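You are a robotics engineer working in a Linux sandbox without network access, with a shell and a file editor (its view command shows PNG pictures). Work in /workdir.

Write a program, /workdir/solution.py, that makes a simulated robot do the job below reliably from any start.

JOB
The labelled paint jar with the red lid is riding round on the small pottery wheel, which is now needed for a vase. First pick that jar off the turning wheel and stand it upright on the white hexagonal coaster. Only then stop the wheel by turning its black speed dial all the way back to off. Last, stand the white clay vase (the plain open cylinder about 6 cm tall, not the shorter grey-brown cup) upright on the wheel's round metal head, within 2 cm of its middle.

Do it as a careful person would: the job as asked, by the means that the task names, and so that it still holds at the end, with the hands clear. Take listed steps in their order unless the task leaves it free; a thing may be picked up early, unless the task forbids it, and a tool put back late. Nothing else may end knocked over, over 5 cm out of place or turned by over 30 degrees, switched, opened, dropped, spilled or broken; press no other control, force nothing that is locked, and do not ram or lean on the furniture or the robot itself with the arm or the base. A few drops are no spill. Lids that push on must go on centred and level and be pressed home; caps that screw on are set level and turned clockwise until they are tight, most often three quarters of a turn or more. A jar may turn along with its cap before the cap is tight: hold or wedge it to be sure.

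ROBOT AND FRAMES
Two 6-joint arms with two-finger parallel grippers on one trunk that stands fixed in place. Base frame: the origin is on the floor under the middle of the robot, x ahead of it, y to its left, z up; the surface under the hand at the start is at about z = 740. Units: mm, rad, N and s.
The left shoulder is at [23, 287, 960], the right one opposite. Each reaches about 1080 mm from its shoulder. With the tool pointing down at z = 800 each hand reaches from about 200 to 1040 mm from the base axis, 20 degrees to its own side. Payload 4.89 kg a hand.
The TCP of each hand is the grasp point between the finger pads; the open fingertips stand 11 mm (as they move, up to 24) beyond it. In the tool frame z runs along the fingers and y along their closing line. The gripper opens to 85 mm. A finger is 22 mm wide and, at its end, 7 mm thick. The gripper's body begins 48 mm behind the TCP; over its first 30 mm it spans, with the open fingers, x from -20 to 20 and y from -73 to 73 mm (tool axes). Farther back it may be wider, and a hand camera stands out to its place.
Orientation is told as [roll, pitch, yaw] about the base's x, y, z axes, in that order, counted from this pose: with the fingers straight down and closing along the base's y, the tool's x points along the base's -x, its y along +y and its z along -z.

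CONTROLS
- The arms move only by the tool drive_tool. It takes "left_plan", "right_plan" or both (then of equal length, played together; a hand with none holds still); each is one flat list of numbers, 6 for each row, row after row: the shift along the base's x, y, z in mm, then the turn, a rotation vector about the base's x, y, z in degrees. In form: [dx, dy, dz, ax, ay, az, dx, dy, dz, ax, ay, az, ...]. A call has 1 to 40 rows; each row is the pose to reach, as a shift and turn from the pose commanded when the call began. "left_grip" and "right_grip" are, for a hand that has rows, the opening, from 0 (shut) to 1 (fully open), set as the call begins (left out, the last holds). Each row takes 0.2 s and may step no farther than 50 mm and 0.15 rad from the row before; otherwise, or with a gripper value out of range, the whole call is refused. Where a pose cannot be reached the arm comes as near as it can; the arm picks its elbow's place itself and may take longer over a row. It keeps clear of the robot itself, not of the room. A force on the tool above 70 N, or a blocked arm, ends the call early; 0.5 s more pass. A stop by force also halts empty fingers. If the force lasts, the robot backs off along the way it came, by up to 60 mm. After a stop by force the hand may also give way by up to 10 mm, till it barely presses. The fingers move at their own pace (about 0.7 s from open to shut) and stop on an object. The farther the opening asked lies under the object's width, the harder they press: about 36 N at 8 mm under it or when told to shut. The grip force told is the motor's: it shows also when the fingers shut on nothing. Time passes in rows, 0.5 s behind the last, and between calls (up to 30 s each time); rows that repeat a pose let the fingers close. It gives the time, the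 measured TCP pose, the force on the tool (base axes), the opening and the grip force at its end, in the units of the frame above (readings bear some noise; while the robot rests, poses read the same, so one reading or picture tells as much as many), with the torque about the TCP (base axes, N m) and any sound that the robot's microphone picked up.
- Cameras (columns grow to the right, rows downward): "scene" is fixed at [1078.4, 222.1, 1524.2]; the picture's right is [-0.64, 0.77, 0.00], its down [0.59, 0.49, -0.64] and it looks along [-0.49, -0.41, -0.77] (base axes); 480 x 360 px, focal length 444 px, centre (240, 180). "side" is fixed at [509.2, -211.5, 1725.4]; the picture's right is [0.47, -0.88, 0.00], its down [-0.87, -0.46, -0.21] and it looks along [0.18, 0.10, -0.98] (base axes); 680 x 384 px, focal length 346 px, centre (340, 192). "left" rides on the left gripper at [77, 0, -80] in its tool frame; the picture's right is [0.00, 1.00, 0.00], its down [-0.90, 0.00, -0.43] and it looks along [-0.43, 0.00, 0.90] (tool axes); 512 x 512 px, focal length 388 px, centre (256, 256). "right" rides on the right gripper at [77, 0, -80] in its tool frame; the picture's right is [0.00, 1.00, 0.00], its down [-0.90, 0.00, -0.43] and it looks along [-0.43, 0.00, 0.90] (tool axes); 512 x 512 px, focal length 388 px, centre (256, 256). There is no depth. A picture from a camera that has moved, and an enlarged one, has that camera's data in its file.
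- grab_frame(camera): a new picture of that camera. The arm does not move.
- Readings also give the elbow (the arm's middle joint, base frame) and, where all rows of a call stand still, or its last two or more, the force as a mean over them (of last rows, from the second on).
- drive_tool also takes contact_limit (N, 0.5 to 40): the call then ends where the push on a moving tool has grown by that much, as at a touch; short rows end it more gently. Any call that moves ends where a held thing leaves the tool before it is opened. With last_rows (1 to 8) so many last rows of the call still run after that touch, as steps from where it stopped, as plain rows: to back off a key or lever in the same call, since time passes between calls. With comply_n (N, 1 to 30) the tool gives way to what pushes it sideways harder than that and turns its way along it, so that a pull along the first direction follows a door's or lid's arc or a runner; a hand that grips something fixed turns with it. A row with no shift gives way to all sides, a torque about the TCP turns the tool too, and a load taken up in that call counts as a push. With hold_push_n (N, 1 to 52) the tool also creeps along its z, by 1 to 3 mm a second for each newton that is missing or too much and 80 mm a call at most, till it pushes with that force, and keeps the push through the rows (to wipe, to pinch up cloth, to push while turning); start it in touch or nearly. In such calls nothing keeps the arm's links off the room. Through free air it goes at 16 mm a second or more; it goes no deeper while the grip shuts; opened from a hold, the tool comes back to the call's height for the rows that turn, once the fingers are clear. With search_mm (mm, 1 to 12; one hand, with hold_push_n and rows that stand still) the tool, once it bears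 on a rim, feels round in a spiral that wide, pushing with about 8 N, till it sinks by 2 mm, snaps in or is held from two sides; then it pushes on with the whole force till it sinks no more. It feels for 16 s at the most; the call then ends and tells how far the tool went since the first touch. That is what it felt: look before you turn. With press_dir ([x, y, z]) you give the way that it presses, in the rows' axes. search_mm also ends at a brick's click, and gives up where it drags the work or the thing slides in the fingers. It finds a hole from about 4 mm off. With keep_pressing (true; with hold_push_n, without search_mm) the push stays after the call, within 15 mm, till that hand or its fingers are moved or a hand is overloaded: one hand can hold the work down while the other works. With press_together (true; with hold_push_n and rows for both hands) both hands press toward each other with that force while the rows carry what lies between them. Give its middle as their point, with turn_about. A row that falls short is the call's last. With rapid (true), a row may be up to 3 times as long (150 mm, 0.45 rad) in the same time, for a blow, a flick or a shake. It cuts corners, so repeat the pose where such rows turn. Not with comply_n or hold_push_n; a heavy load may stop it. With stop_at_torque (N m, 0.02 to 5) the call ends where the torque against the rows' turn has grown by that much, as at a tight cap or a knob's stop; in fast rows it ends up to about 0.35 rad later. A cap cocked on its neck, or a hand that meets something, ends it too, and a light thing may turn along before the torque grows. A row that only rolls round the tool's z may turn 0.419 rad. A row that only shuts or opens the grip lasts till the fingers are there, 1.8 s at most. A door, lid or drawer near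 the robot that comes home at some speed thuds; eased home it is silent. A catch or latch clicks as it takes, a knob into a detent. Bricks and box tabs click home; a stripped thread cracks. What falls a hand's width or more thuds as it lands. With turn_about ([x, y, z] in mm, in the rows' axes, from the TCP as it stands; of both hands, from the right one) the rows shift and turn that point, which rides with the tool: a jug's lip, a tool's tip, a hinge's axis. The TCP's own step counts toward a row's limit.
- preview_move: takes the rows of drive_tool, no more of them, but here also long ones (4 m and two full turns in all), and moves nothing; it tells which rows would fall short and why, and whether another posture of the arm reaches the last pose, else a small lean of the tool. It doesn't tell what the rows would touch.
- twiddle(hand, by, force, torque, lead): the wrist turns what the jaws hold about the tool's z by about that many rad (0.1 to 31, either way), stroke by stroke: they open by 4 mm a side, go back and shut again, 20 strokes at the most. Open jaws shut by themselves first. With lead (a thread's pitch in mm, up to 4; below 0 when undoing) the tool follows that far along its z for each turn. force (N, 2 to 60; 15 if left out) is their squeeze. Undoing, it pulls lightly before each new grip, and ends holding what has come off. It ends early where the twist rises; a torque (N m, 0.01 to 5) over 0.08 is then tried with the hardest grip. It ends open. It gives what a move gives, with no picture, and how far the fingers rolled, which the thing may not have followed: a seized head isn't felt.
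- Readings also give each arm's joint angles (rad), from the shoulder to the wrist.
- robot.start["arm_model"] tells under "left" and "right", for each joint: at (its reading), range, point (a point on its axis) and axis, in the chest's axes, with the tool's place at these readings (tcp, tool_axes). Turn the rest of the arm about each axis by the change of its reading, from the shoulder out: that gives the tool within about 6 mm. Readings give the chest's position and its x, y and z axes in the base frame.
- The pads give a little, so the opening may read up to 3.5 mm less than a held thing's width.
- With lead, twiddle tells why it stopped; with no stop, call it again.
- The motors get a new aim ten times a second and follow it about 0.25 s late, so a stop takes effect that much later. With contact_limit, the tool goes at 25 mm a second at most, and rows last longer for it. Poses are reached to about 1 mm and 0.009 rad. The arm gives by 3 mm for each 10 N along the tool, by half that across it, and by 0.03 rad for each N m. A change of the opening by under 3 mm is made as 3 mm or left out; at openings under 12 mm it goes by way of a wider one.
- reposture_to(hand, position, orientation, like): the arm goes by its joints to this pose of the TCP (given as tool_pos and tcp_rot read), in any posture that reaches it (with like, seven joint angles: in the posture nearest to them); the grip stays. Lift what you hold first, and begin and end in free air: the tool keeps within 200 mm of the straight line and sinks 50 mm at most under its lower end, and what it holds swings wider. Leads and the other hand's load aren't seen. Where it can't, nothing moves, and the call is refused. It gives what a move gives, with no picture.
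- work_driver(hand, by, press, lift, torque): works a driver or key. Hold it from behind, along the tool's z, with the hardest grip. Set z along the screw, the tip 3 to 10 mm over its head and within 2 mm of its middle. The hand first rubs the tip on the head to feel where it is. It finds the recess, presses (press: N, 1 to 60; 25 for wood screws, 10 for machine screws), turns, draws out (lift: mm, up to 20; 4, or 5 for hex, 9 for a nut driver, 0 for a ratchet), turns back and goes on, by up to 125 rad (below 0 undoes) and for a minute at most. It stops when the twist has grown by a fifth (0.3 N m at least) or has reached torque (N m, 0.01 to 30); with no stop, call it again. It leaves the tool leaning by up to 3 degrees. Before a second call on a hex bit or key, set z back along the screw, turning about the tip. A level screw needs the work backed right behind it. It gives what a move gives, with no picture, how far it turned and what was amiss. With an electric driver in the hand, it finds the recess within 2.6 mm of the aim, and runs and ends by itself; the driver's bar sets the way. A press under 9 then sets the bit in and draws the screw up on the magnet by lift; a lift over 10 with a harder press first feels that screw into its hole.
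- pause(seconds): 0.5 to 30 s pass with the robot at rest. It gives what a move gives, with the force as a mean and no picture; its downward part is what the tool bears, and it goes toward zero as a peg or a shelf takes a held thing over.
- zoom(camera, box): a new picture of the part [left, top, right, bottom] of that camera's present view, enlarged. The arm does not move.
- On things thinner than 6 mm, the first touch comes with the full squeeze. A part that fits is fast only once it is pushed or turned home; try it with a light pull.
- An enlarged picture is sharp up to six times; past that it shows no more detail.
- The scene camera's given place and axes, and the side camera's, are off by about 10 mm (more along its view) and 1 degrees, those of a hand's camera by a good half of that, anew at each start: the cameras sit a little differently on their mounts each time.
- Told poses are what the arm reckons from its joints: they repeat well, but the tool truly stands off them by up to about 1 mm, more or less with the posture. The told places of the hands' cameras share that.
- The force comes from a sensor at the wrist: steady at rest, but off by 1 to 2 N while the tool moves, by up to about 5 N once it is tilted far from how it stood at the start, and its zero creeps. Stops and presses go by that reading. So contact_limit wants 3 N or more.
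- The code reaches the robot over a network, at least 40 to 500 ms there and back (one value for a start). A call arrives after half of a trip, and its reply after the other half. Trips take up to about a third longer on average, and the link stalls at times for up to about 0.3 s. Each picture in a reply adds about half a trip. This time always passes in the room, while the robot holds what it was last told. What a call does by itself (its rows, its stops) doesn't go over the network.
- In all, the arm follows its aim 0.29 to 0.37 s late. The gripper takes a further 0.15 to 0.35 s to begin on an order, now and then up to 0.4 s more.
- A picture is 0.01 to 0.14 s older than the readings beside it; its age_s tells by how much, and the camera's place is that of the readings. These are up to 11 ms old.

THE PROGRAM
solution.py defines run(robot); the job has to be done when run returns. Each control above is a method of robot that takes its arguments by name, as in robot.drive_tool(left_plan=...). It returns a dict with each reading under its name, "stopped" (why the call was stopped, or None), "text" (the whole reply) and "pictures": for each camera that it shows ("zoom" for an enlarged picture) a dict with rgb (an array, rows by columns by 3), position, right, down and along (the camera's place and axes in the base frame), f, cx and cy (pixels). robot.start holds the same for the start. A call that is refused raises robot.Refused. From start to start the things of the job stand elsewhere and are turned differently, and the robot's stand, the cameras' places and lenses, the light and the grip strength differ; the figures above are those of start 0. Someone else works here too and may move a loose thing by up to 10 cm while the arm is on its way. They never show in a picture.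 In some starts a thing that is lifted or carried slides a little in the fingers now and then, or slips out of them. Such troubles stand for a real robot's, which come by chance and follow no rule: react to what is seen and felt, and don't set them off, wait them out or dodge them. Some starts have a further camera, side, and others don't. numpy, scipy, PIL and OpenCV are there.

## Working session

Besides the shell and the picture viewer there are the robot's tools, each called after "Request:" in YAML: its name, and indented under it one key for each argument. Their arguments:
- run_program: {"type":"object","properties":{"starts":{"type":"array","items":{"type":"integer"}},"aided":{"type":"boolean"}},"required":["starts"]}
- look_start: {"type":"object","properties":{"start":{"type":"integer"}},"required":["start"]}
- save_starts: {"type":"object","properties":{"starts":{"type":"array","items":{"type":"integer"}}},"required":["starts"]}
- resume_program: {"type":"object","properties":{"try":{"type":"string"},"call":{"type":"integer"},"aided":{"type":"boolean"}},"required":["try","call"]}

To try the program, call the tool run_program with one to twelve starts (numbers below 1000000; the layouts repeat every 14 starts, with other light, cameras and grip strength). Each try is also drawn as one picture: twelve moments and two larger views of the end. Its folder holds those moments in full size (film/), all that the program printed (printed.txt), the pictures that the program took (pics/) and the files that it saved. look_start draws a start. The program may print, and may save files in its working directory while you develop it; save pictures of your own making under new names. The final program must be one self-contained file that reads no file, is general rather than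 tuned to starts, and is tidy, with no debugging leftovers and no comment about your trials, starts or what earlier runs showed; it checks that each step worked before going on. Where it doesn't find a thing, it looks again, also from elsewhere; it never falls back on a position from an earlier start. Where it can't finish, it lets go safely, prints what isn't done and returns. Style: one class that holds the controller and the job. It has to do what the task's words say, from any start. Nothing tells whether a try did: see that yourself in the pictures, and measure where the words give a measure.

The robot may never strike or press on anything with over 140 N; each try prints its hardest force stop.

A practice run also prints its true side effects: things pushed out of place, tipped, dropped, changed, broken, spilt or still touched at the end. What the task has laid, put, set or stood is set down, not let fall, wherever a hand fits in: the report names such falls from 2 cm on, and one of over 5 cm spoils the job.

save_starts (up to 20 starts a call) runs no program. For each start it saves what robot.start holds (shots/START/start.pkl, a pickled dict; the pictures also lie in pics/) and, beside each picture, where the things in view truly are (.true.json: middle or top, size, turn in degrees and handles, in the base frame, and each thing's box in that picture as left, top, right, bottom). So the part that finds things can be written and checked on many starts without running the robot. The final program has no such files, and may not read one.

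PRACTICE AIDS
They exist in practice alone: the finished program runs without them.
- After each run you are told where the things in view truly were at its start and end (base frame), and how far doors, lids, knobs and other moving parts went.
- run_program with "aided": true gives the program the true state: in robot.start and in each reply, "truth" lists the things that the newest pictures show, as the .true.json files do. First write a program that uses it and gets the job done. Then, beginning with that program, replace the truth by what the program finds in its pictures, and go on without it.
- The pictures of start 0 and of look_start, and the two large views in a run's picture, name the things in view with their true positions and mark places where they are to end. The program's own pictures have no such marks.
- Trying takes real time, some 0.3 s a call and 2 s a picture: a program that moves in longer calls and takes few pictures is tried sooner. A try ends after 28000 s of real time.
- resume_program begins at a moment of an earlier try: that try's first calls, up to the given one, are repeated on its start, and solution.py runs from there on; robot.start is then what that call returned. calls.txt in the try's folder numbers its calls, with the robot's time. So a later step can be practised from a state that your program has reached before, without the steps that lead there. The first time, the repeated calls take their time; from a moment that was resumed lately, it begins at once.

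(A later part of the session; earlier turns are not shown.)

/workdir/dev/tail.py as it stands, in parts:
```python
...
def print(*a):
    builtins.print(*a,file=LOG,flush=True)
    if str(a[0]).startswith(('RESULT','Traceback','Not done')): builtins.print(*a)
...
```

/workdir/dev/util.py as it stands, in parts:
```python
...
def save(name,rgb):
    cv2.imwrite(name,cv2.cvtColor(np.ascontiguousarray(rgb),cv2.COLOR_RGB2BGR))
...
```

```bash
cd /workdir && sed -n 520,990p solution.py
```

```text
        """The best match for a thing that may rest any way up: the score, its middle and its axis."""
        scores = np.mean([[self.score_body(view, name, middles + HEIGHT[name] / 2 * axis, axis, margin)
                           for axis in axes] for view in views], 0)
        axis, middle = np.unravel_index(scores.argmax(), scores.shape)
        return scores.max(), middles[middle], axes[axis]

    def pointer_angle(self, view, dial):
        """The bearing of the white line on the dial's bar, and how clearly it shows."""
        angles = np.arange(0, 360, 1.0)
        line = np.linspace(5, 12, 8)[:, None, None] * heading(angles)
        centres = grid(at_height(dial, DIAL_BAR_TOP), 1.5, 0.5)
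        middle, left, right = (self.sample(view, centres, (line + side * heading(angles + 90)).reshape(-1, 3))[..., 1]
                               for side in (0, 2.2, -2.2))
        contrast = np.nan_to_num(middle - np.maximum(left, right)).reshape(len(centres), len(line), -1).mean(1)
        weights = np.maximum(contrast - 0.85 * contrast.max(), 0).sum(0)
        return bearing(weights @ heading(angles)), contrast.max()

    # ---- Finding things ----

    def levelled(self, name, points):
        """The points at the height that the thing's top has if it stands there."""
        heights = np.full(points.shape[:-1], TOP.get(name, BENCH))
        if name in HEIGHT and "dial" in self.places:
            front = self.front(self.places["dial"])
            offsets = (points - self.places["dial"]) @ np.column_stack([front, np.cross(UP, front)])
            heights[(np.abs(offsets) < HOUSING_HALF).all(-1)] = HOUSING_TOP
            for support in ("coaster", "wheel"):
                heights[apart(points, self.places[support]) < RADIUS[support] - 4] = TOP[support]
        return points + (heights + HEIGHT.get(name, 0) - points[..., 2])[..., None] * UP

    def viewpoint(self, hand, point, height, azimuth=None, least_slant=12, radius=np.inf):
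        """The cost, the hand and a pose at this height that looks at the point as steeply as the reach allows."""
        outward = self.outward(hand, point)
        azimuth = outward if azimuth is None else outward + wrap(azimuth - outward)
        poses = combinations([0], [0], [0], azimuth + np.arange(-90, 91, 10), np.arange(least_slant - AIM, 50, 3))
        axes = tool_axes(poses)
        lens, sight = axes @ LENS_PLACE, axes @ [-np.sin(np.radians(AIM)), 0, np.cos(np.radians(AIM))]
        poses[:, :3] = point - lens - sight * ((point[2] - height - lens[:, 2]) / sight[:, 2])[:, None]
        cost = poses[:, 4] + 0.4 * np.abs(poses[:, 3] - azimuth) + (0 if hand == self.hand else 15)
        twist = np.abs(poses[:, 3] - self.outward(hand, poses[:, :3]))
        awkward = (twist > 100) | (apart(poses, PARKED[OTHER[hand]]) < 1.5 * ELBOW_ROOM)
        cost[awkward | (self.slack(hand, poses) < 15) | (np.hypot(*poses[:, :2].T) > radius)] = np.inf
        return cost.min(), hand, poses[cost.argmin()]

    def look_at(self, point, height, **wishes):
        """Aim a hand's camera at the point; gives its view, or None if no hand gets there."""
        cost, hand, pose = cheapest(self.viewpoint(hand, point, height, **wishes) for hand in HANDS)
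        if np.isinf(cost):
            return None
        self.use(hand)
        self.travel(hand, pose, opening=FULL_OPENING)
        view = self.take_view(hand)
        return view if self.shows(view, point) else None

    def spot(self, view, name, point, half=SEARCH_HALF):
        """Note the thing's place if the view clearly shows it at the point, or all of it somewhere round there."""
        cells = self.levelled(name, grid(point, half, 3.0))
        whole = self.shows(view, cells[:, None] + RADIUS[name] * heading(np.arange(0, 360, 45.0))).all(1)
        for score, place in self.search(view, name, cells[whole | (apart(cells, point) < 15)], count=2):
            if score > SURE[name] and (name != "coaster" or self.score_corners(view, place) > SURE["corners"]):
                self.places[name] = place
                return True
        return False

    def hints(self, name):
        """Rough places for a thing in the wide views, best first. The wheel gives itself away by the red lid."""
        cells = self.levelled(name, combinations(np.arange(200, 1300, 3), np.arange(-700, 850, 3), [0]))
        if name == "wheel":
            name, cells = "jar", cells + HEIGHT["jar"] * UP
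        matches = [match for view in self.overviews for match in self.search(view, name, cells, count=3)]
        return [place for score, place in sorted(matches, key=lambda match: -match[0])[:6] if score > POSSIBLE]

    def where_to_look(self, name):
        """The last known place, the hints, new hints with the arms out of the way, then the bench piece by piece."""
        if name in self.places:
            yield self.places[name]
        else:
            yield from self.hints(name)
        self.park(self.hand or "left")
        self.overviews = [self.take_view(camera) for camera in self.wood if camera not in HANDS]
        yield from self.hints(name)
        for x, side in ((400, 1), (620, -1), (840, 1), (1060, -1)):
            yield from (np.array([x, y, 0.0]) for y in np.arange(-400, 701, 220)[::side])

    def views_of(self, name):
        """Views to look for a thing in, with the points they aim at: a close one where it last was, then high ones."""
        if name in self.places:
            point = self.places[name]
            view = self.look_at(point, max(point[2] + 120, CLOSE_HEIGHT))
            if view:
                yield view, point
        tried = []
        for point in self.where_to_look(name):
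            if all(apart(point, other) > 60 for other in tried):
                tried.append(point)
                view = self.look_at(self.levelled(name, point), SURVEY_HEIGHT, radius=SURVEY_RADIUS)
                if view:
                    yield view, point

    def find(self, name):
        if not any(self.spot(view, name, point) for view, point in self.views_of(name)):
            raise RuntimeError(f"the {name} was not found")

    def find_fallen(self, view, name, point):
        """If the view suggests that the thing has fallen near the point, measure its middle and axis from two sides."""
        middles = self.levelled(name, grid(point, SEARCH_HALF + 40, 4.0)) - HEIGHT[name] / 2 * UP
        axes = np.vstack([heading(np.arange(0, 360, 15.0)), UP, -UP])
        score, middle, axis = self.search_body([view], name, middles[self.shows(view, middles)], axes, 4)
        if score < POSSIBLE:
            return None
        slanted = (self.look_at(middle, 1000, azimuth=bearing(axis) + end, least_slant=40) for end in (0, 180))
        views = list(filter(None, slanted))
        if len(views) < 2 or score > 0.85:
            views.append(view)
        for half, lean in ((24, 0.25), (9, 0.12), (4, 0.05), (2, 0)):
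            middles = middle + combinations(*[np.linspace(-half, half, 11)] * 3)
            middles = middles[middles[:, 2] > BENCH + RADIUS[name] - 5]
            score, middle, axis = self.search_body(views, name, middles, axes, 2.4 + half / 15)
            if score < (LIKELY if lean else SURE[name + " body"]):
                return None
            if name == "jar" and sum(self.score_lid(view, middle, axis) for view in views) < 0:
                axis = -axis
            axes = unit(axis + np.unique(combinations(*[[-lean, 0, lean]] * 3), axis=0))
            if name == "vase":
                axes = np.vstack([axes, -axes])
        axis = np.sign(axis[2]) * UP if abs(axis[2]) > 0.7 else heading(bearing(axis))
        self.places[name] = middle + (HEIGHT[name] / 2 if axis[2] else RADIUS[name]) * UP
        return middle, axis

    def locate(self, name):
        """Find the jar or the vase; gives the view that shows it and, unless it is upright, its middle and axis."""
        for view, point in self.views_of(name):
            if self.spot(view, name, point):
                return view, None
            fallen = apart(point, self.places[name]) < ROLL and self.find_fallen(view, name, point)
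            if fallen:
                return view, None if fallen[1] @ UP > 0.5 else fallen
        raise RuntimeError(f"the {name} was not found")

    def read_dial(self):
        """Measure the dial's place; gives how far it has to turn, anticlockwise from above, to be off."""
        wheel, known = self.places["wheel"], self.places.get("dial")
        toward = bearing(wheel - known) if known is not None else np.mean([self.outward(hand, wheel) for hand in HANDS])
        cells = grid(at_height(wheel, TOP["dial"]), 120, 2.0)
        cells = cells[np.abs(apart(cells, wheel) - DIAL_DISTANCE) < 8]
        for azimuth in toward + np.array([0, -35, 35, -70, 70]):
            point = at_height(wheel - 90 * heading(azimuth), TOP["dial"])
            view = self.look_at(point, CLOSE_HEIGHT + 20, azimuth=azimuth, least_slant=25)
            score, dial = self.search(view, "dial", cells)[0] if view else (0, None)
            if score > SURE["dial"]:
                close = self.take_close_view(self.hand, view, dial, 40)
                dial = self.search(close, "dial", grid(dial, 4, 1.0))[0][1]
                angle, clarity = self.pointer_angle(close, dial)
                if clarity > 0.3:
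                    self.places["dial"] = dial
                    return wrap(bearing(wheel - dial) + DIAL_OFF - angle)
        raise RuntimeError("the dial was not found")

    def free_spot(self, name, cost_of):
        """The least costly bare piece of bench in front of the wheel to stand a thing on."""
        front = self.front(self.places["dial"])
        offsets = combinations([220, 280, 340], np.arange(-240, 241, 60)) @ np.array([front, np.cross(UP, front)])
        spots = [spot for spot in self.levelled(name, self.places["wheel"] + offsets)
                 if min(apart(spot, place) for place in self.places.values()) > 110]
        costs = [cost_of(spot) for spot in spots]
        for cost, spot in sorted(zip(costs, spots), key=lambda choice: choice[0]):
            view = self.look_at(spot, SURVEY_HEIGHT) if np.isfinite(cost) else None
            if view:
                red, green, blue = self.sample(view, grid(at_height(spot, BENCH), 50, 4.0), 0)[:, 0].T
                wooden = (np.abs(blue - red) < 0.15) & (np.abs(green - np.median(green)) < 0.35)
                if wooden.mean() > 0.97 and np.median(green) > -0.5:
                    return spot
        raise RuntimeError(f"no hand can bring the {name} to its place")

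    # ---- Picking up and setting down ----

    def grip_pose(self, hand, name, place, tilt, twists=range(-95, 96, 5)):
        """The cost of the best pose with this tilt that holds a thing whose top is at the place, and that pose."""
        azimuths = self.outward(hand, place) + np.array(twists)
        poses = combinations(*(place - GRIP_DEPTH[name] * UP)[:, None], azimuths, [tilt])
        stages = [poses, shifted(poses, up=30), shifted(poses, back=HOVER["back"]), shifted(poses, **HOVER)]
        cost = self.strain(hand, stages, FULL_OPENING, but=name)
        return cost.min(), poses[cost.argmin()]

    def plan(self, name, source, target):
        """The cost, the hand and its poses to take a thing that stands at the source and stand it at the target."""
        choices = []
        for hand in HANDS:
            for tilt in np.arange(LEAST_TILT[name], 56, 2.5):
                taking, start = self.grip_pose(hand, name, source, tilt)
                setting, end = self.grip_pose(hand, name, target, tilt)
                choices.append((taking + setting, hand, start, end))
        return cheapest(choices)

    def fallen_grips(self, hand, name, middle, axis):
        """The poses that take a fallen thing by its sides or by its ends, each with its cost and the width it grips."""
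        outward, girth = self.outward(hand, middle), 2 * RADIUS[name]
        if axis[2]:
            poses = combinations(*middle[:, None], outward + np.arange(-90, 91, 15), [40, 50])
            ways = [(shifted(poses, back=OFF_AXIS), girth, 0)]
        else:
            # A thing that lies higher than the bench lies among others, and has most likely rolled against one.
            crowded = 1500 * (middle[2] > BENCH + RADIUS[name] + 4)
            grips = [(HEIGHT[name] / 2 - GRIP_DEPTH[name], 0, girth, crowded), (20, 0, girth, crowded + 50),
                     (0, 90, HEIGHT[name], 0)]
            ways = [(combinations(*(middle + along * axis + OFF_AXIS * UP)[:, None],
                                  outward + wrap(bearing(axis) - outward + np.array([turn, turn + 180])),
                                  np.arange(-65, 56, 10)), width, extra) for along, turn, width, extra in grips]
        for poses, width, extra in ways:
            costs = extra + self.strain(hand, [poses, shifted(poses, up=70)], width + PLAY, but=name, least_gap=-12)
            yield from ((cost, hand, pose, width) for cost, pose in zip(costs, poses) if cost < np.inf)

    def plan_raising(self, name, axis, grips, target):
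        """The best of the grips to stand a fallen thing at the target, or else to lay it there crosswise."""
        laid = target + (GRIP_DEPTH[name] + RADIUS[name] + OFF_AXIS - HEIGHT[name]) * UP
        choices = [(np.inf,)]
        for cost, hand, start, width in grips:
            ahead = round(heading(start[3]) @ axis)
            if ahead and abs(start[4] + 90 * ahead) < 70:
                setting, end = self.grip_pose(hand, name, target, start[4] + 90 * ahead)
            else:
                twists = (-80, 80) if ahead or axis[2] else (-10, 10)
                setting, end = self.grip_pose(hand, name, laid, start[4] + 90 * axis[2], twists)
                cost += 1000
            choices.append((cost + setting, hand, start, end, width))
        return cheapest(choices)

    def holds(self):
        return 40 < self.opening(self.hand) < 70 and self.state[self.hand + "_grip_force"] > 8

    def circles(self, name):
        return name == "jar" and self.places[name][2] > TOP["wheel"] + HEIGHT[name] / 2

    def let_go(self):
        """Open the fingers and draw the hand back and up."""
        self.set_opening(self.hand, FULL_OPENING)
        self.held = None
        pose = self.pose(self.hand)
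        self.move(self.hand, [shifted(pose, back=10, up=40), shifted(pose, **HOVER)], step=20)

    def approach(self, hand, pose, **offset):
        """Bring the open hand near a grip, which counts as failed until it holds; gives whether the hand got there."""
        self.use(hand)
        self.failed_grips.append(pose)
        return self.travel(hand, shifted(pose, **offset), opening=FULL_OPENING)

    def grasp(self, name, way, width, play=PLAY, step=5.0):
        """Bring the fingers round a thing along the way, with this step on its last leg; grip it and lift it."""
        hand = self.hand
        if (self.move(hand, way[:-1], step=5, opening=width + play, contact_limit=8)
                or self.move(hand, way[-1:], step=step, contact_limit=8)):
            self.move(hand, [shifted(self.pose(hand), up=2)])
        if np.linalg.norm((self.pose(hand) - way[-1])[:3]) < 15:
            self.set_opening(hand, 0)
        if self.circles(name):
            self.centre_grip()
        pose, opening = self.pose(hand), self.opening(hand)
        if self.holds() and opening < width + 4:
            self.held, self.failed_grips = name, []
            self.move(hand, [shifted(pose, up=30)], step=10)
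            if self.opening(hand) > opening - 1.4:
                return True
            if self.holds():  # It has slid in the fingers and is put back for a new grip.
                if self.circles(name):
                    self.centre_jar()
                self.lower(shifted(self.pose(hand), up=-30))
        self.let_go()
        return False

    def centre_jar(self):
        """Move the held jar to the turning wheel's middle, where it stays put; gives how far ahead of the TCP it is."""
        ahead, _ = self.seat(self.take_view(self.hand))
        shift = np.r_[(self.places["wheel"] - self.places["jar"])[:2], 0, 0, 0]
        self.move(self.hand, [self.pose(self.hand) + shift], step=3, contact_limit=8)
        return ahead

    def centre_grip(self):
        """The circling jar is caught anywhere along the pads; near their edges the grip is poor and is taken anew."""
        for _ in range(3):
            ahead = self.centre_jar() if self.holds() else 0
            if abs(ahead) < 5:
                return
            self.set_opening(self.hand, FULL_OPENING)
            self.move(self.hand, [shifted(self.pose(self.hand), back=-ahead)], step=3, contact_limit=8)
            self.set_opening(self.hand, 0)

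    def last_look(self, name, pose):
        """How far a standing thing or the wheel is seen to be from its noted place; None if it is not there."""
        view, expected = self.take_view(self.hand), self.places[name]
        rises = np.arange(-6, 22, 1.5) if name in HEIGHT else [0]
        offsets = combinations(np.arange(-9, 10, 3), rises) @ np.array([heading(pose[3] + 90), UP])
        if name == "jar":  # Seen at so low an angle the lid's top may glare, so the jar's side is matched.
            middle = expected - HEIGHT[name] / 2 * UP
            score, seen, _ = self.search_body([view], name, middle + offsets, [UP], 2.4)
            return seen - middle if score > SURE["jar body"] else None
        score, seen = self.search(view, name, expected + offsets)[0]
        return seen - expected if score > LIKELY else None

    def pick(self, name, hand, pose):
        """Check that a standing thing, or the wheel that it circles on, is still in its place, and grasp it."""
        circling = self.circles(name)
        if not self.approach(hand, pose, **HOVER):
            return False
        error = self.last_look("wheel" if circling else name, pose)
        if error is None:
            return False
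        pose[:3] += error / 2
        if not circling:
            return self.grasp(name, [shifted(pose, up=40), pose], 2 * RADIUS[name])
        # The fingers creep in from outside the jar's circle, so that each round nudges it toward the wheel's middle.
        # The wheel turns anticlockwise: the jar glances off the right finger, but would run head-on into the left one.
        pose[:3] += SIDESTEP * heading(pose[3] + 90)
        outside = shifted(pose, back=apart(self.places[name], self.places["wheel"]) + 45)
        way = [shifted(outside, up=50), outside, shifted(pose, back=3)]
        return self.grasp(name, way, 2 * RADIUS[name], play=FULL_OPENING, step=0.3)

    def seat(self, view):
        """Measure where the held jar's top is; gives how far that lies ahead of the TCP and above it."""
        pose = self.pose(self.hand)
        axes = np.array([heading(pose[3]), UP])
        offsets = combinations(np.arange(-30, 31, 1.0), GRIP_DEPTH["jar"] + np.arange(-42, 9, 0.5))
        tops = pose[:3] + offsets @ axes
        scores = self.score_held_jar(view, tops) + self.score_body(view, "jar", tops, UP, 0.8) / 2
        offset = offsets[scores > scores.max() - 0.02].mean(0)
        self.places["jar"] = pose[:3] + offset @ axes
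        return offset

    def check_coaster(self, view):
        """Whether the view shows the coaster round the jar's foot, or beside it, in which case its place is noted."""
        view, point = self.without(view, "jar"), self.places["coaster"]
        return self.spot(view, "coaster", point, 120) or self.search(view, "coaster", point[None])[0][0] > LIKELY

    def aim_jar(self, pose):
        """Correct the pose over the coaster for where that now lies and for how the jar sits in the fingers."""
        view = self.take_view(self.hand)
        ahead, above = self.seat(view)
        self.check_coaster(view)
        cost, aim = self.grip_pose(self.hand, "jar", self.places["coaster"] + HEIGHT["jar"] * UP, pose[4])
        return shifted(aim if np.isfinite(cost) else pose, back=ahead, up=GRIP_DEPTH["jar"] - above)

    def carry(self, pose):
        """Bring the held thing over the pose, unless it is close by; gives whether it is still held."""
        for _ in range(3):
            near = np.linalg.norm(pose - self.pose(self.hand)) < 80
            if near or not self.holds() or self.travel(self.hand, shifted(pose, up=50)):
                return self.holds()
        raise RuntimeError(f"the {self.held} could not be carried to its place")

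    def lower(self, pose):
        self.move(self.hand, [pose], step=1.6, contact_limit=4)

    def set_down(self, name, pose):
        """Carry the held thing to the pose, lower it until it touches and let go."""
        if self.carry(pose) and name == "jar" and apart(pose[:3], self.places["coaster"]) < 1:
            pose = self.aim_jar(pose)
        if self.carry(pose):
            if not self.move(self.hand, [shifted(pose, up=25), shifted(pose, up=12)], step=5, contact_limit=6):
                self.lower(shifted(pose, up=-45))
        self.places[name] = self.levelled(name, self.pose(self.hand)[:3])
        self.let_go()

    def stand_up(self, name, middle, axis):
        """Bring a thing that has fallen over to a bare piece of bench and, if the grip allows, stand it up there."""
        grips = [grip for hand in HANDS for grip in self.fallen_grips(hand, name, middle, axis)]
        target = self.free_spot(name, lambda spot: self.plan_raising(name, axis, grips, spot)[0])
        _, hand, start, end, width = self.plan_raising(name, axis, grips, target)
        if self.approach(hand, start, up=70) and self.grasp(name, [shifted(start, up=45), start], width):
            self.set_down(name, end)

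    def bring(self, name, target):
        """Move a standing thing to the target, or part of the way if no single grip reaches both places."""
        source = self.places["wheel"] + HEIGHT[name] * UP if self.circles(name) else self.places[name]
        cost, hand, start, end = self.plan(name, source, target)
        if np.isinf(cost):
            stop = self.free_spot(name, lambda via: self.plan(name, source, via)[0] + self.plan(name, via, target)[0])
            _, hand, start, end = self.plan(name, source, stop)
        if self.pick(name, hand, start):
            self.set_down(name, end)

    def is_on(self, view, name, support):
        point = self.places[support]
        if name == "jar" and apart(self.places[name], point) < 60 and not self.check_coaster(view):
            for azimuth in self.outward(self.hand, point) + np.array([80, -80, 0]):
                view = self.look_at(point, SURVEY_HEIGHT, azimuth=azimuth)
                if view and self.check_coaster(view):
                    break
        return apart(self.places[name], self.places[support]) < TOLERANCE[name]

    def transfer(self, name, support):
        """Work on a thing until a picture shows it upright on the middle of its support."""
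        for _ in range(TRIES):
            view, fallen = self.locate(name)
            if fallen:
                self.stand_up(name, *fallen)
            elif self.is_on(view, name, support):
                return
            else:
                self.bring(name, self.places[support] + HEIGHT[name] * UP)
        raise RuntimeError(f"the {name} is not on the middle of the {support}")

    # ---- The dial ----

    def dial_poses(self, azimuths, tilts):
        """Poses with the fingertips astride the dial's bar, leaning away from the wheel's pan."""
        poses = combinations(*self.places["dial"][:, None], azimuths, tilts)
        axes = tool_axes(poses)
        poses[:, :3] += (3.5 - 11 * axes[:, 2, :1]) * UP - self.fingertip(8) * axes[..., 2]
        return shifted(poses, back=5)

    def turn_dial(self, turn):
        off = bearing(self.places["wheel"] - self.places["dial"]) + DIAL_OFF
        tilts = np.arange(25, 56, 2.5)
        stages = [self.dial_poses([azimuth], tilts) for azimuth in np.linspace(off - turn, off, 5)]
        stages.append(shifted(stages[0], back=30, up=40))
        costs = np.array([self.strain(hand, stages, 12, but="dial") for hand in HANDS])
        if np.isinf(costs.min()):
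            raise RuntimeError("no hand can turn the dial")
        side, choice = np.unravel_index(costs.argmin(), costs.shape)
        hand = HANDS[side]
        self.use(hand)
        if self.travel(hand, stages[-1][choice], opening=24):
            if not self.move(hand, [stages[0][choice]], step=4, contact_limit=6):
                self.set_opening(hand, 0)
                azimuths = np.r_[np.arange(off - turn, off - 10, 4), np.arange(off - min(turn, 8), off + 3, 1.5)]
                self.follow(hand, self.dial_poses(azimuths, [tilts[choice]]), stop_at_torque=0.3)
                self.set_opening(hand, 15)
            self.move(hand, [shifted(self.pose(hand), back=35, up=35)], step=10)

    def stop_wheel(self):
        for _ in range(TRIES):
            turn = self.read_dial()
            if turn < 4:
                return
            self.turn_dial(turn)
        raise RuntimeError("the dial is not at off")

    # ---- The job ----

    def move_jar(self):
        for name in ("vase", "coaster", "wheel"):
            self.find(name)
        self.read_dial()
        self.find("wheel")
        self.places["jar"] = self.places["wheel"] + HEIGHT["jar"] * UP
        self.transfer("jar", "coaster")

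    def run(self):
        steps = [("standing the jar on the coaster", self.move_jar),
                 ("stopping the wheel", self.stop_wheel),
                 ("standing the vase on the wheel", lambda: self.transfer("vase", "wheel")),
                 ("the last check of the jar", lambda: self.transfer("jar", "coaster"))]
        try:
            while steps:
                steps[0][1]()
                steps.pop(0)
        except Exception as reason:
            print(f"Not done: {', '.join(text for text, _ in steps)} ({reason}).")
        if self.held:
            pose = self.pose(self.hand)
            self.lower(shifted(pose, up=BENCH - pose[2]))
            self.let_go()
        self.park(self.hand or "left")


def run(robot):
    WheelJob(robot).run()
```

```bash
cd /workdir && python3 - <<'E'
import glob,re
for d in sorted(glob.glob('runs/05[45]_start*'), key=lambda s:int(s.split('start')[1])):
    rows=[l.split() for l in open(d+'/calls.txt')]
    t0=0; out=[]
    for r in rows:
        t=float(r[1]); n=r[3]
        if n=='drive_tool': out.append('%.1f'%(t-t0))
        elif n=='grab_frame': out.append('[G%s]'%r[0])
        elif n=='zoom': out.append('[Z]')
        t0=t
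    print(d.split('_')[1], ' '.join(out)); print()
E
ls runs/055_start99/pics | head -50
```

```text
start90 8.1 3.0 [G4] 8.6 [G7] 4.0 [G10] 2.8 2.6 [G14] [Z] 2.5 3.2 [G19] 2.2 [G22] 3.4 3.8 [G26] 4.7 8.6 8.5 8.6 8.5 8.6 2.5 [G35] 2.3 2.0 1.8 1.9 [G41] 1.5 1.7 3.8 5.0 [G47] 3.4 2.9 1.7 2.6 4.0 3.2 [G55] 3.8 2.3 [G59] [Z] 3.1 7.4 3.8 1.7 5.0 2.2 2.1 4.4 2.4 [G71] [Z] 2.9 3.2 [G76] 3.6 7.6 [G80] 3.4 2.8 1.9 1.8 3.3 2.7 1.9 2.6 2.2 [G91] 3.9 3.3 [G95] 3.0

start91 7.1 2.5 [G4] 10.7 [G7] 4.6 [G10] 2.6 2.6 [G14] [Z] 2.3 3.2 [G19] 2.1 [G22] 5.9 5.3 3.7 [G27] 4.6 8.6 8.4 8.3 8.3 8.3 1.8 [G36] 2.0 1.8 3.7 4.9 [G42] 3.3 3.1 1.9 2.5 6.5 3.7 3.3 [G51] 3.4 2.4 [G55] [Z] 2.8 7.3 3.7 1.7 4.9 2.5 2.1 4.1 2.3 [G67] [Z] 3.6 3.1 [G72] 4.7 7.5 [G76] 3.2 2.9 1.9 1.7 4.7 2.9 3.0 2.1 2.5 2.3 [G88] 3.6 3.1 [G92] 4.4

start92 7.1 3.2 [G4] 11.4 [G7] 4.8 [G10] 3.1 2.5 [G14] [Z] 2.7 3.4 [G19] 2.4 [G22] 6.2 5.3 4.0 [G27] 4.8 8.8 8.7 8.6 8.5 8.5 2.7 [G36] 2.2 2.0 3.6 5.1 [G42] 3.4 3.2 2.1 2.7 3.8 3.5 [G50] 4.2 2.8 [G54] [Z] 5.8 5.3 7.6 4.0 2.1 5.1 2.6 2.3 4.3 2.6 [G67] [Z] 3.8 3.5 [G72] 4.4 7.8 [G76] 3.8 3.6 [G80] 4.2 7.8 [G84] 3.7 3.1 2.1 1.9 4.6 3.3 3.2 2.3 2.7 2.5 [G96] 3.3 3.6 [G100] 5.3

start93 6.9 3.2 [G4] 10.8 [G7] 4.9 [G10] 2.9 2.6 [G14] [Z] 2.3 3.2 [G19] 2.1 [G22] 6.2 5.4 3.8 [G27] 4.9 8.9 8.7 8.8 8.8 8.6 2.6 [G36] 2.0 1.9 2.0 2.7 [G42] 1.5 1.8 3.8 5.0 [G48] 3.3 2.9 1.8 2.6 3.6 3.4 [G56] 4.9 5.2 2.4 [G61] [Z] 2.9 7.4 3.8 2.0 5.0 2.1 2.3 4.2 2.6 [G73] [Z] 3.5 3.2 [G78] 4.1 7.6 [G82] 3.5 3.0 1.9 1.8 4.4 3.2 3.1 2.0 2.6 2.4 [G94] 3.5 3.4 [G98] 5.6

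start94 7.0 3.2 [G4] 10.7 [G7] 4.8 [G10] 3.0 2.7 [G14] [Z] 2.5 3.3 [G19] 2.3 [G22] 6.2 5.3 3.9 [G27] 4.9 8.7 8.7 8.7 8.5 8.4 2.1 [G36] 2.5 2.3 2.5 2.5 [G42] 1.7 1.9 3.5 5.1 [G48] 3.4 3.1 2.3 2.6 3.7 3.5 [G56] 4.1 2.5 [G60] [Z] 5.7 5.1 7.3 3.9 2.1 5.0 1.9 2.3 4.3 2.7 [G73] [Z] 2.8 3.5 [G78] 6.8 5.3 7.7 [G83] 3.6 2.9 2.0 1.9 3.7 3.3 3.1 2.1 2.6 2.1 [G95] 3.5 3.5 [G99] 5.6

start95 7.5 2.6 [G4] 11.6 [G7] 5.3 [G10] 3.1 2.6 [G14] [Z] 2.9 3.3 [G19] 2.4 [G22] 6.4 5.4 4.0 [G27] 5.0 8.8 8.8 8.6 8.5 8.6 2.3 [G36] 2.2 2.0 1.7 2.8 [G42] 1.8 2.0 4.3 5.1 [G48] 3.6 3.2 2.4 2.8 3.8 3.3 [G56] 4.6 [G59] 6.0 2.8 [G63] [Z] 5.8 5.2 7.6 3.9 2.0 5.2 1.9 2.4 4.5 2.6 [G76] [Z] 3.5 3.5 [G81] 5.6 5.6 7.8 [G86] 3.7 2.9 2.9 2.0 4.5 3.1 2.4 2.8 2.2 [G97] 4.3 3.5 [G101] 4.6 [G104] 5.1

start96 6.5 2.4 [G4] 9.9 [G7] 4.3 [G10] 2.8 2.3 [G14] [Z] 2.2 3.1 [G19] 2.1 [G22] 6.1 5.1 3.7 [G27] 4.6 8.6 8.3 8.2 8.3 8.3 1.9 [G36] 1.5 1.8 3.5 4.9 [G42] 3.2 3.1 1.8 2.6 3.5 3.1 [G50] 3.8 2.6 [G54] [Z] 5.4 4.9 7.4 3.7 1.7 4.9 1.6 2.1 4.2 2.5 [G67] [Z] 2.8 3.1 [G72] 4.4 7.5 [G76] 3.4 2.7 2.5 1.7 3.8 3.1 3.0 1.9 2.5 2.3 [G88] 3.2 3.1 [G92] 4.8

start97 7.1 2.8 [G4] 9.7 [G7] 4.3 [G10] 2.9 2.7 [G14] [Z] 2.5 3.3 [G19] 2.2 [G22] 6.0 5.4 3.8 [G27] 4.9 9.0 8.6 8.6 8.6 8.6 2.0 [G36] 1.9 1.8 3.5 5.0 [G42] 3.4 3.1 2.0 2.6 6.3 4.6 3.4 [G51] 3.3 2.4 [G55] [Z] 2.7 7.5 3.8 2.0 5.1 1.8 2.2 4.3 2.4 [G67] [Z] 3.1 3.3 [G72] 29.9 [G75] 4.3 7.6 [G79] 3.3 3.1 2.0 1.8 3.5 5.0 3.2 3.2 2.2 2.6 2.7 3.2 [G93] 6.7 5.0 7.7 [G98] 3.5 2.8 2.0 1.8 3.4 3.2 3.1 2.0 2.6 2.5 [G110] 5.5 4.5 3.2 [G115] 5.1

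start98 6.6 3.0 [G4] 10.6 [G7] 4.5 [G10] 3.0 2.6 [G14] [Z] 2.3 3.2 [G19] 2.2 [G22] 2.7 3.8 [G26] 4.8 8.8 8.8 8.7 8.6 8.5 2.6 [G35] 2.4 1.7 2.4 2.5 [G41] 1.6 1.8 3.7 5.0 [G47] 3.3 3.1 2.0 2.5 3.6 3.4 [G55] 3.8 2.4 [G59] [Z] 5.3 5.4 7.1 3.8 1.7 5.0 2.1 2.2 4.2 2.5 [G72] [Z] 2.5 3.4 [G77] 7.0 4.1 7.6 [G82] 3.5 3.0 2.3 1.8 3.6 3.1 3.0 1.9 2.6 2.0 [G94] 3.7 3.2 [G98] 4.0

start99 6.7 3.0 [G4] 11.7 [G7] 4.9 [G10] 2.9 2.4 [G14] [Z] 2.3 3.2 [G19] 2.2 [G22] 6.1 5.4 3.8 [G27] 4.7 9.0 8.8 8.8 8.7 8.6 2.2 [G36] 2.3 1.8 2.0 2.7 [G42] 1.5 1.8 2.6 2.2 2.6 3.0 3.4 [G51] 3.8 8.0 [G55] 3.2 2.8 2.0 1.8 4.0 5.0 [G63] 3.4 2.8 2.0 2.6 3.8 3.4 [G71] 4.9 5.2 2.6 [G76] [Z] 2.9 7.4 3.8 2.0 5.0 1.8 2.2 4.2 2.7 [G88] [Z] 3.2 3.2 [G93] 4.0 7.6 [G97] 3.4 2.8 2.4 1.8 4.1 3.2 3.1 1.7 2.7 2.4 [G109] 4.0 3.4 [G113] 5.3

start100 6.9 3.0 [G4] 9.7 [G7] 4.5 [G10] 2.6 2.5 [G14] [Z] 2.5 3.2 [G19] 2.2 [G22] 3.3 3.8 [G26] 4.6 8.7 8.5 8.6 8.5 8.6 2.1 [G35] 2.1 1.9 1.8 2.6 [G41] 1.5 1.7 4.0 5.0 [G47] 3.2 2.8 1.9 2.6 4.2 3.4 [G55] 3.9 2.4 [G59] [Z] 2.9 7.1 3.8 2.2 4.9 2.2 2.2 4.2 2.4 [G71] [Z] 2.8 3.4 [G76] 3.6 7.6 [G80] 3.5 3.0 1.8 1.7 3.4 2.2 1.9 2.6 2.2 [G91] 4.1 3.4 [G95] 3.5

start101 7.6 2.5 [G4] 10.6 [G7] 4.4 [G10] 3.0 2.3 [G14] [Z] 2.5 3.1 [G19] 2.1 [G22] 2.3 3.7 [G26] 4.5 8.6 8.5 8.5 8.3 8.3 2.0 [G35] 1.9 1.7 2.7 5.0 [G41] 3.2 2.9 1.7 2.5 3.5 3.3 [G49] 3.1 2.3 [G53] [Z] 2.6 7.1 3.8 1.8 4.9 1.9 2.1 4.1 2.3 [G65] [Z] 3.3 3.2 [G70] 3.6 7.7 [G74] 3.4 2.9 2.5 1.7 4.3 2.9 3.0 1.9 2.5 1.9 [G86] 2.6 3.3 [G90] 5.0

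start102 7.3 3.3 [G4] 9.5 [G7] 4.5 [G10] 3.0 2.6 [G14] [Z] 2.7 3.3 [G19] 2.3 [G22] 6.3 5.3 4.0 [G27] 4.9 8.8 8.7 8.5 8.5 8.5 2.3 [G36] 2.0 2.1 1.9 2.1 [G42] 1.8 1.9 3.7 5.2 [G48] 3.5 3.2 2.1 2.7 6.6 4.3 3.3 [G57] 3.5 2.8 [G61] [Z] 3.1 7.6 3.9 2.1 5.1 1.9 2.4 4.3 2.7 [G73] [Z] 2.9 3.5 [G78] 6.2 5.1 7.7 [G83] 3.3 3.3 [G87] 4.1 7.8 [G91] 3.4 2.9 2.2 1.9 3.9 3.2 3.0 2.1 2.7 2.2 [G103] 5.5 4.3 3.6 [G108] 5.1

start103 7.7 3.6 [G4] 9.6 [G7] 4.4 [G10] 2.8 2.4 [G14] [Z] 2.5 3.2 [G19] 2.2 [G22] 3.5 3.8 [G26] 4.7 8.6 8.6 8.3 8.4 8.4 2.6 [G35] 1.7 1.8 3.8 5.1 [G41] 3.3 2.7 2.0 2.6 4.2 3.4 [G49] 3.6 2.4 [G53] [Z] 3.1 7.4 3.8 1.7 5.1 2.2 2.2 4.4 2.6 [G65] [Z] 3.5 3.2 [G70] 3.6 7.6 [G74] 3.4 2.8 2.7 1.8 4.4 2.9 3.2 1.9 2.6 2.2 [G86] 3.9 3.4 [G90] 3.1

000_left.json
000_left.png
000_right.json
000_right.png
000_scene.json
000_scene.png
000_side.json
000_side.png
005_left.json
005_left.png
009_left.json
009_left.png
013_left.json
013_left.png
018_left.json
018_left.png
019_zoom.json
019_zoom.png
024_left.json
024_left.png
027_left.json
027_left.png
034_right.json
034_right.png
049_right.json
049_right.png
056_right.json
056_right.png
068_right.json
068_right.png
073_right.json
073_right.png
083_right.json
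083_right.png
093_right.json
093_right.png
099_left.json
099_left.png
100_zoom.json
100_zoom.png
113_left.json
113_left.png
114_zoom.json
114_zoom.png
119_left.json
119_left.png
124_left.json
124_left.png
137_left.json
137_left.png
```

View /workdir/runs/055_start99/film.png

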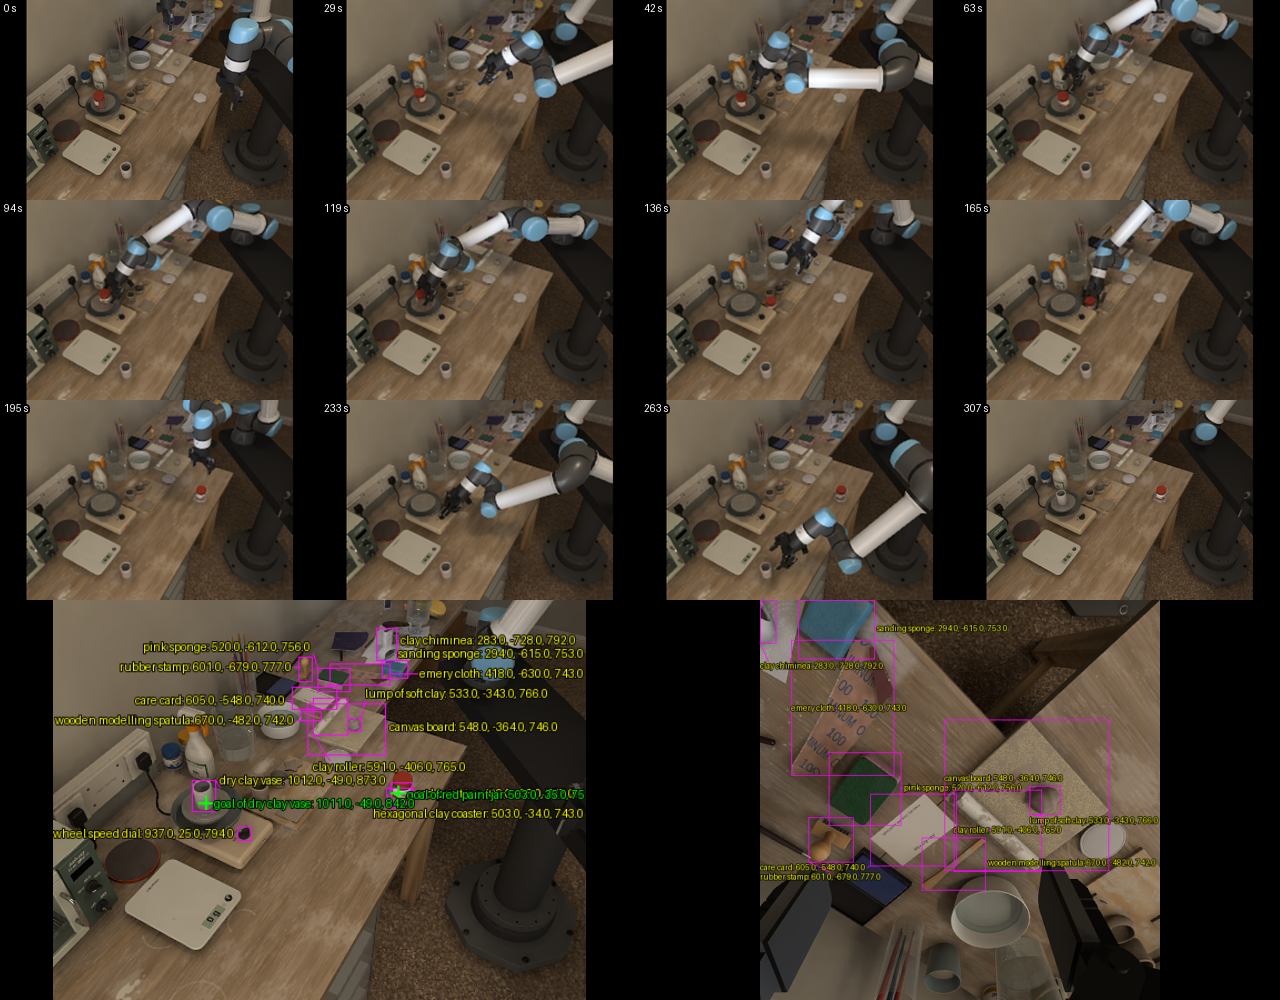

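```bash
cd /workdir && ls runs/055_start99/film runs/055_start97/film runs/055_start97/pics runs/055_start102/pics runs/054_start92/pics | grep -v json | tr '\n' ' '; python3 - <<'E'
from PIL import Image, ImageDraw
import glob,os
def sheet(files,out,w=400):
    cols=4; rows=(len(files)+cols-1)//cols
    S=Image.new('RGB',(cols*w,rows*w))
    for i,f in enumerate(files):
        im=Image.open(f).convert('RGB'); im.thumbnail((w,w))
        ImageDraw.Draw(im).text((4,4),f.split('/')[1][4:]+' '+os.path.basename(f),fill=(255,255,0))
        S.paste(im,((i%cols)*w,(i//cols)*w))
    S.save(out)
p=sorted(glob.glob('runs/055_start99/pics/*.png'))
sheet([f for f in p if 49<=int(os.path.basename(f)[:3])<=93],'dev/check99.png')
p=sorted(glob.glob('runs/055_start97/pics/*.png'))
sheet(p[-8:],'dev/check97.png')
E
```

```text
runs/054_start92/pics: 000_left.png 000_right.png 000_scene.png 000_side.png 005_left.png 009_left.png 013_left.png 018_left.png 019_zoom.png 024_left.png 028_left.png 036_right.png 051_right.png 059_right.png 069_right.png 074_right.png 075_zoom.png 091_left.png 092_zoom.png 096_left.png 102_left.png 106_left.png 111_left.png 125_left.png 130_left.png  runs/055_start102/pics: 000_left.png 000_right.png 000_scene.png 000_side.png 005_left.png 009_left.png 013_left.png 018_left.png 019_zoom.png 024_left.png 027_left.png 036_right.png 051_right.png 058_right.png 066_right.png 078_left.png 082_left.png 083_zoom.png 097_left.png 098_zoom.png 103_left.png 109_right.png 114_right.png 119_right.png 132_right.png 138_left.png  runs/055_start97/film: 00_0s.png 01_27s.png 02_52s.png 03_62s.png 04_93s.png 05_117s.png 06_145s.png 07_171s.png 08_232s.png 09_260s.png 10_313s.png 11_352s.png  runs/055_start97/pics: 000_left.png 000_right.png 000_scene.png 000_side.png 005_left.png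 009_left.png 013_left.png 018_left.png 019_zoom.png 024_left.png 027_left.png 034_right.png 049_right.png 057_right.png 069_left.png 074_left.png 075_zoom.png 089_left.png 090_zoom.png 094_left.png 098_left.png 103_left.png 119_left.png 125_right.png 139_right.png 144_left.png  runs/055_start99/film: 00_0s.png 01_29s.png 02_42s.png 03_63s.png 04_94s.png 05_119s.png 06_136s.png 07_165s.png 08_195s.png 09_233s.png 10_263s.png 11_307s.png 
```

View /workdir/dev/check99.png

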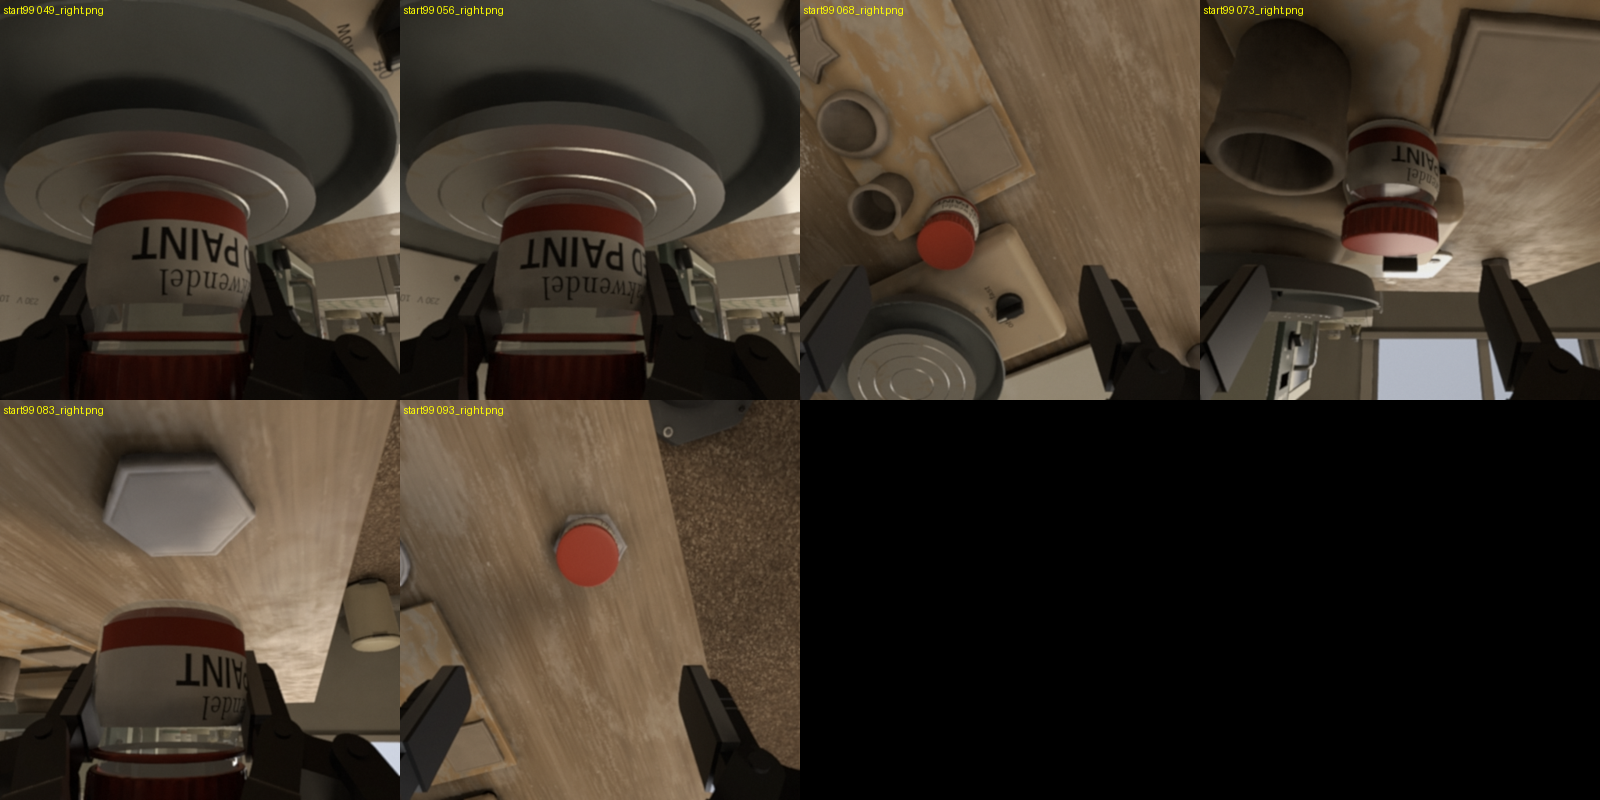

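View /workdir/dev/check97.png

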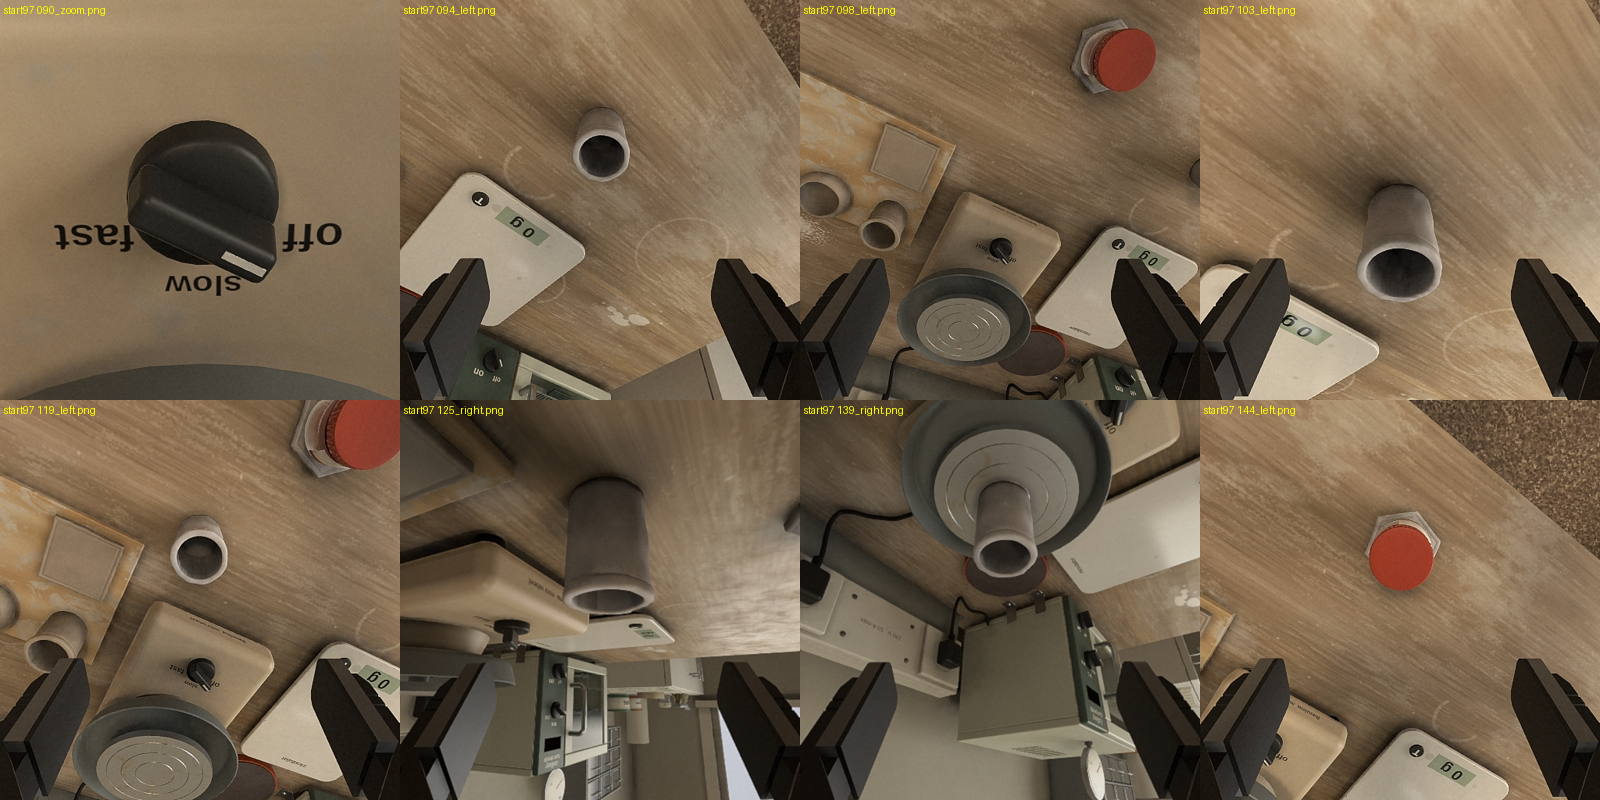

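View /workdir/runs/055_start97/film.png

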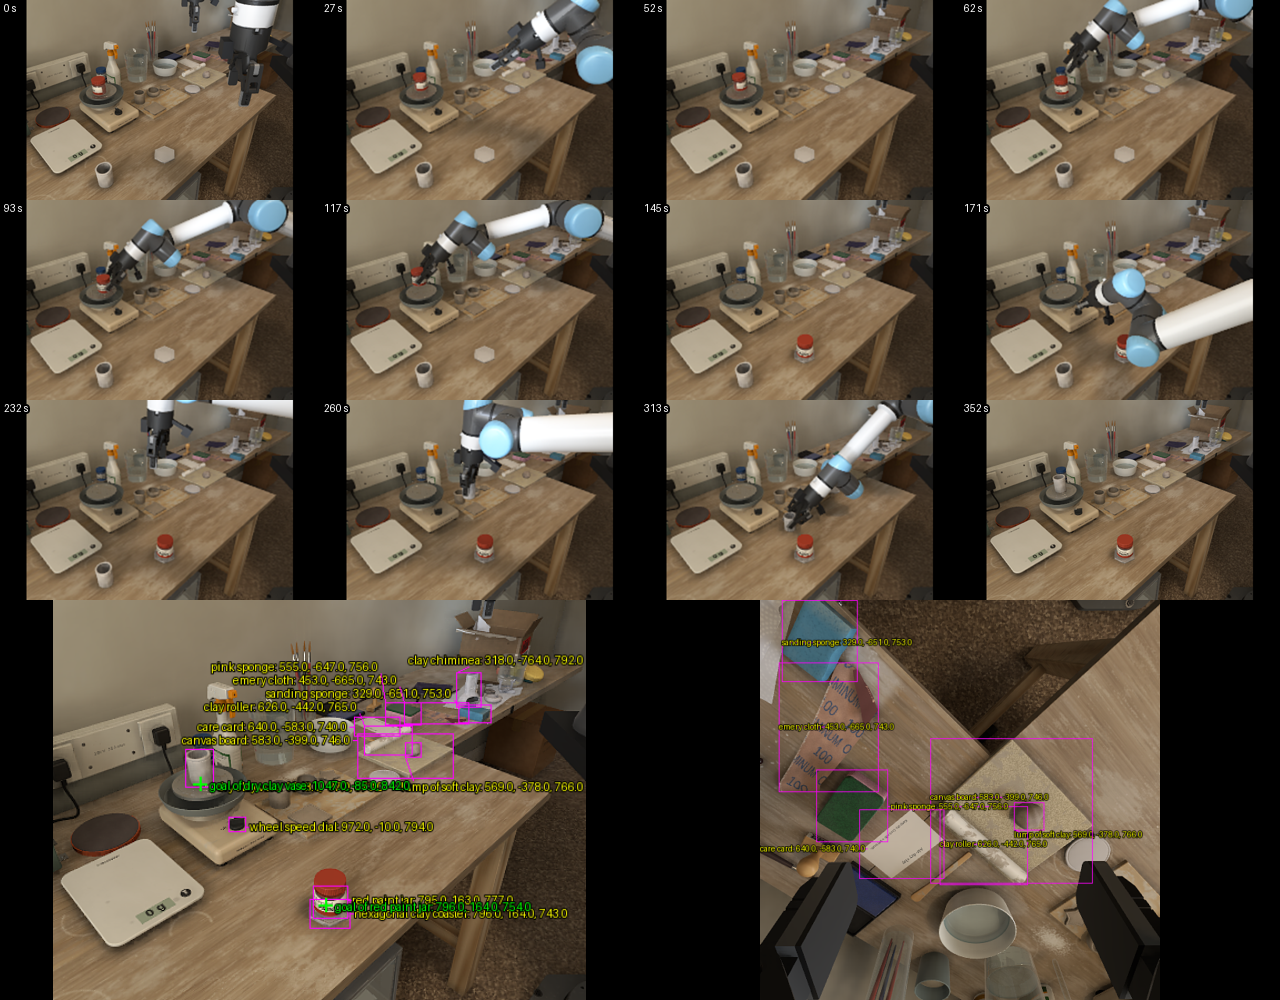

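```bash
cd /workdir && cmp solution.py dev/final.py && cmp solution.py runs/055_start99/solution.py && sha256sum solution.py && cat > dev/probe_read.py <<'E'
def run(robot):
    s = robot.start
    print("stopped:", s.get("stopped"))
    print(s.get("text", "")[:1200])
    truth = s.get("truth") or []
    for item in (truth.values() if isinstance(truth, dict) else truth):
        if any(word in str(item)[:120] for word in ("jar", "vase")):
            print(str(item)[:260])
E
cp dev/probe_read.py solution.py
```

```text
7a8d5e19aca664ec2e23e504130fbe349952a1b228b59329e54abd67323fa40f  solution.py
```

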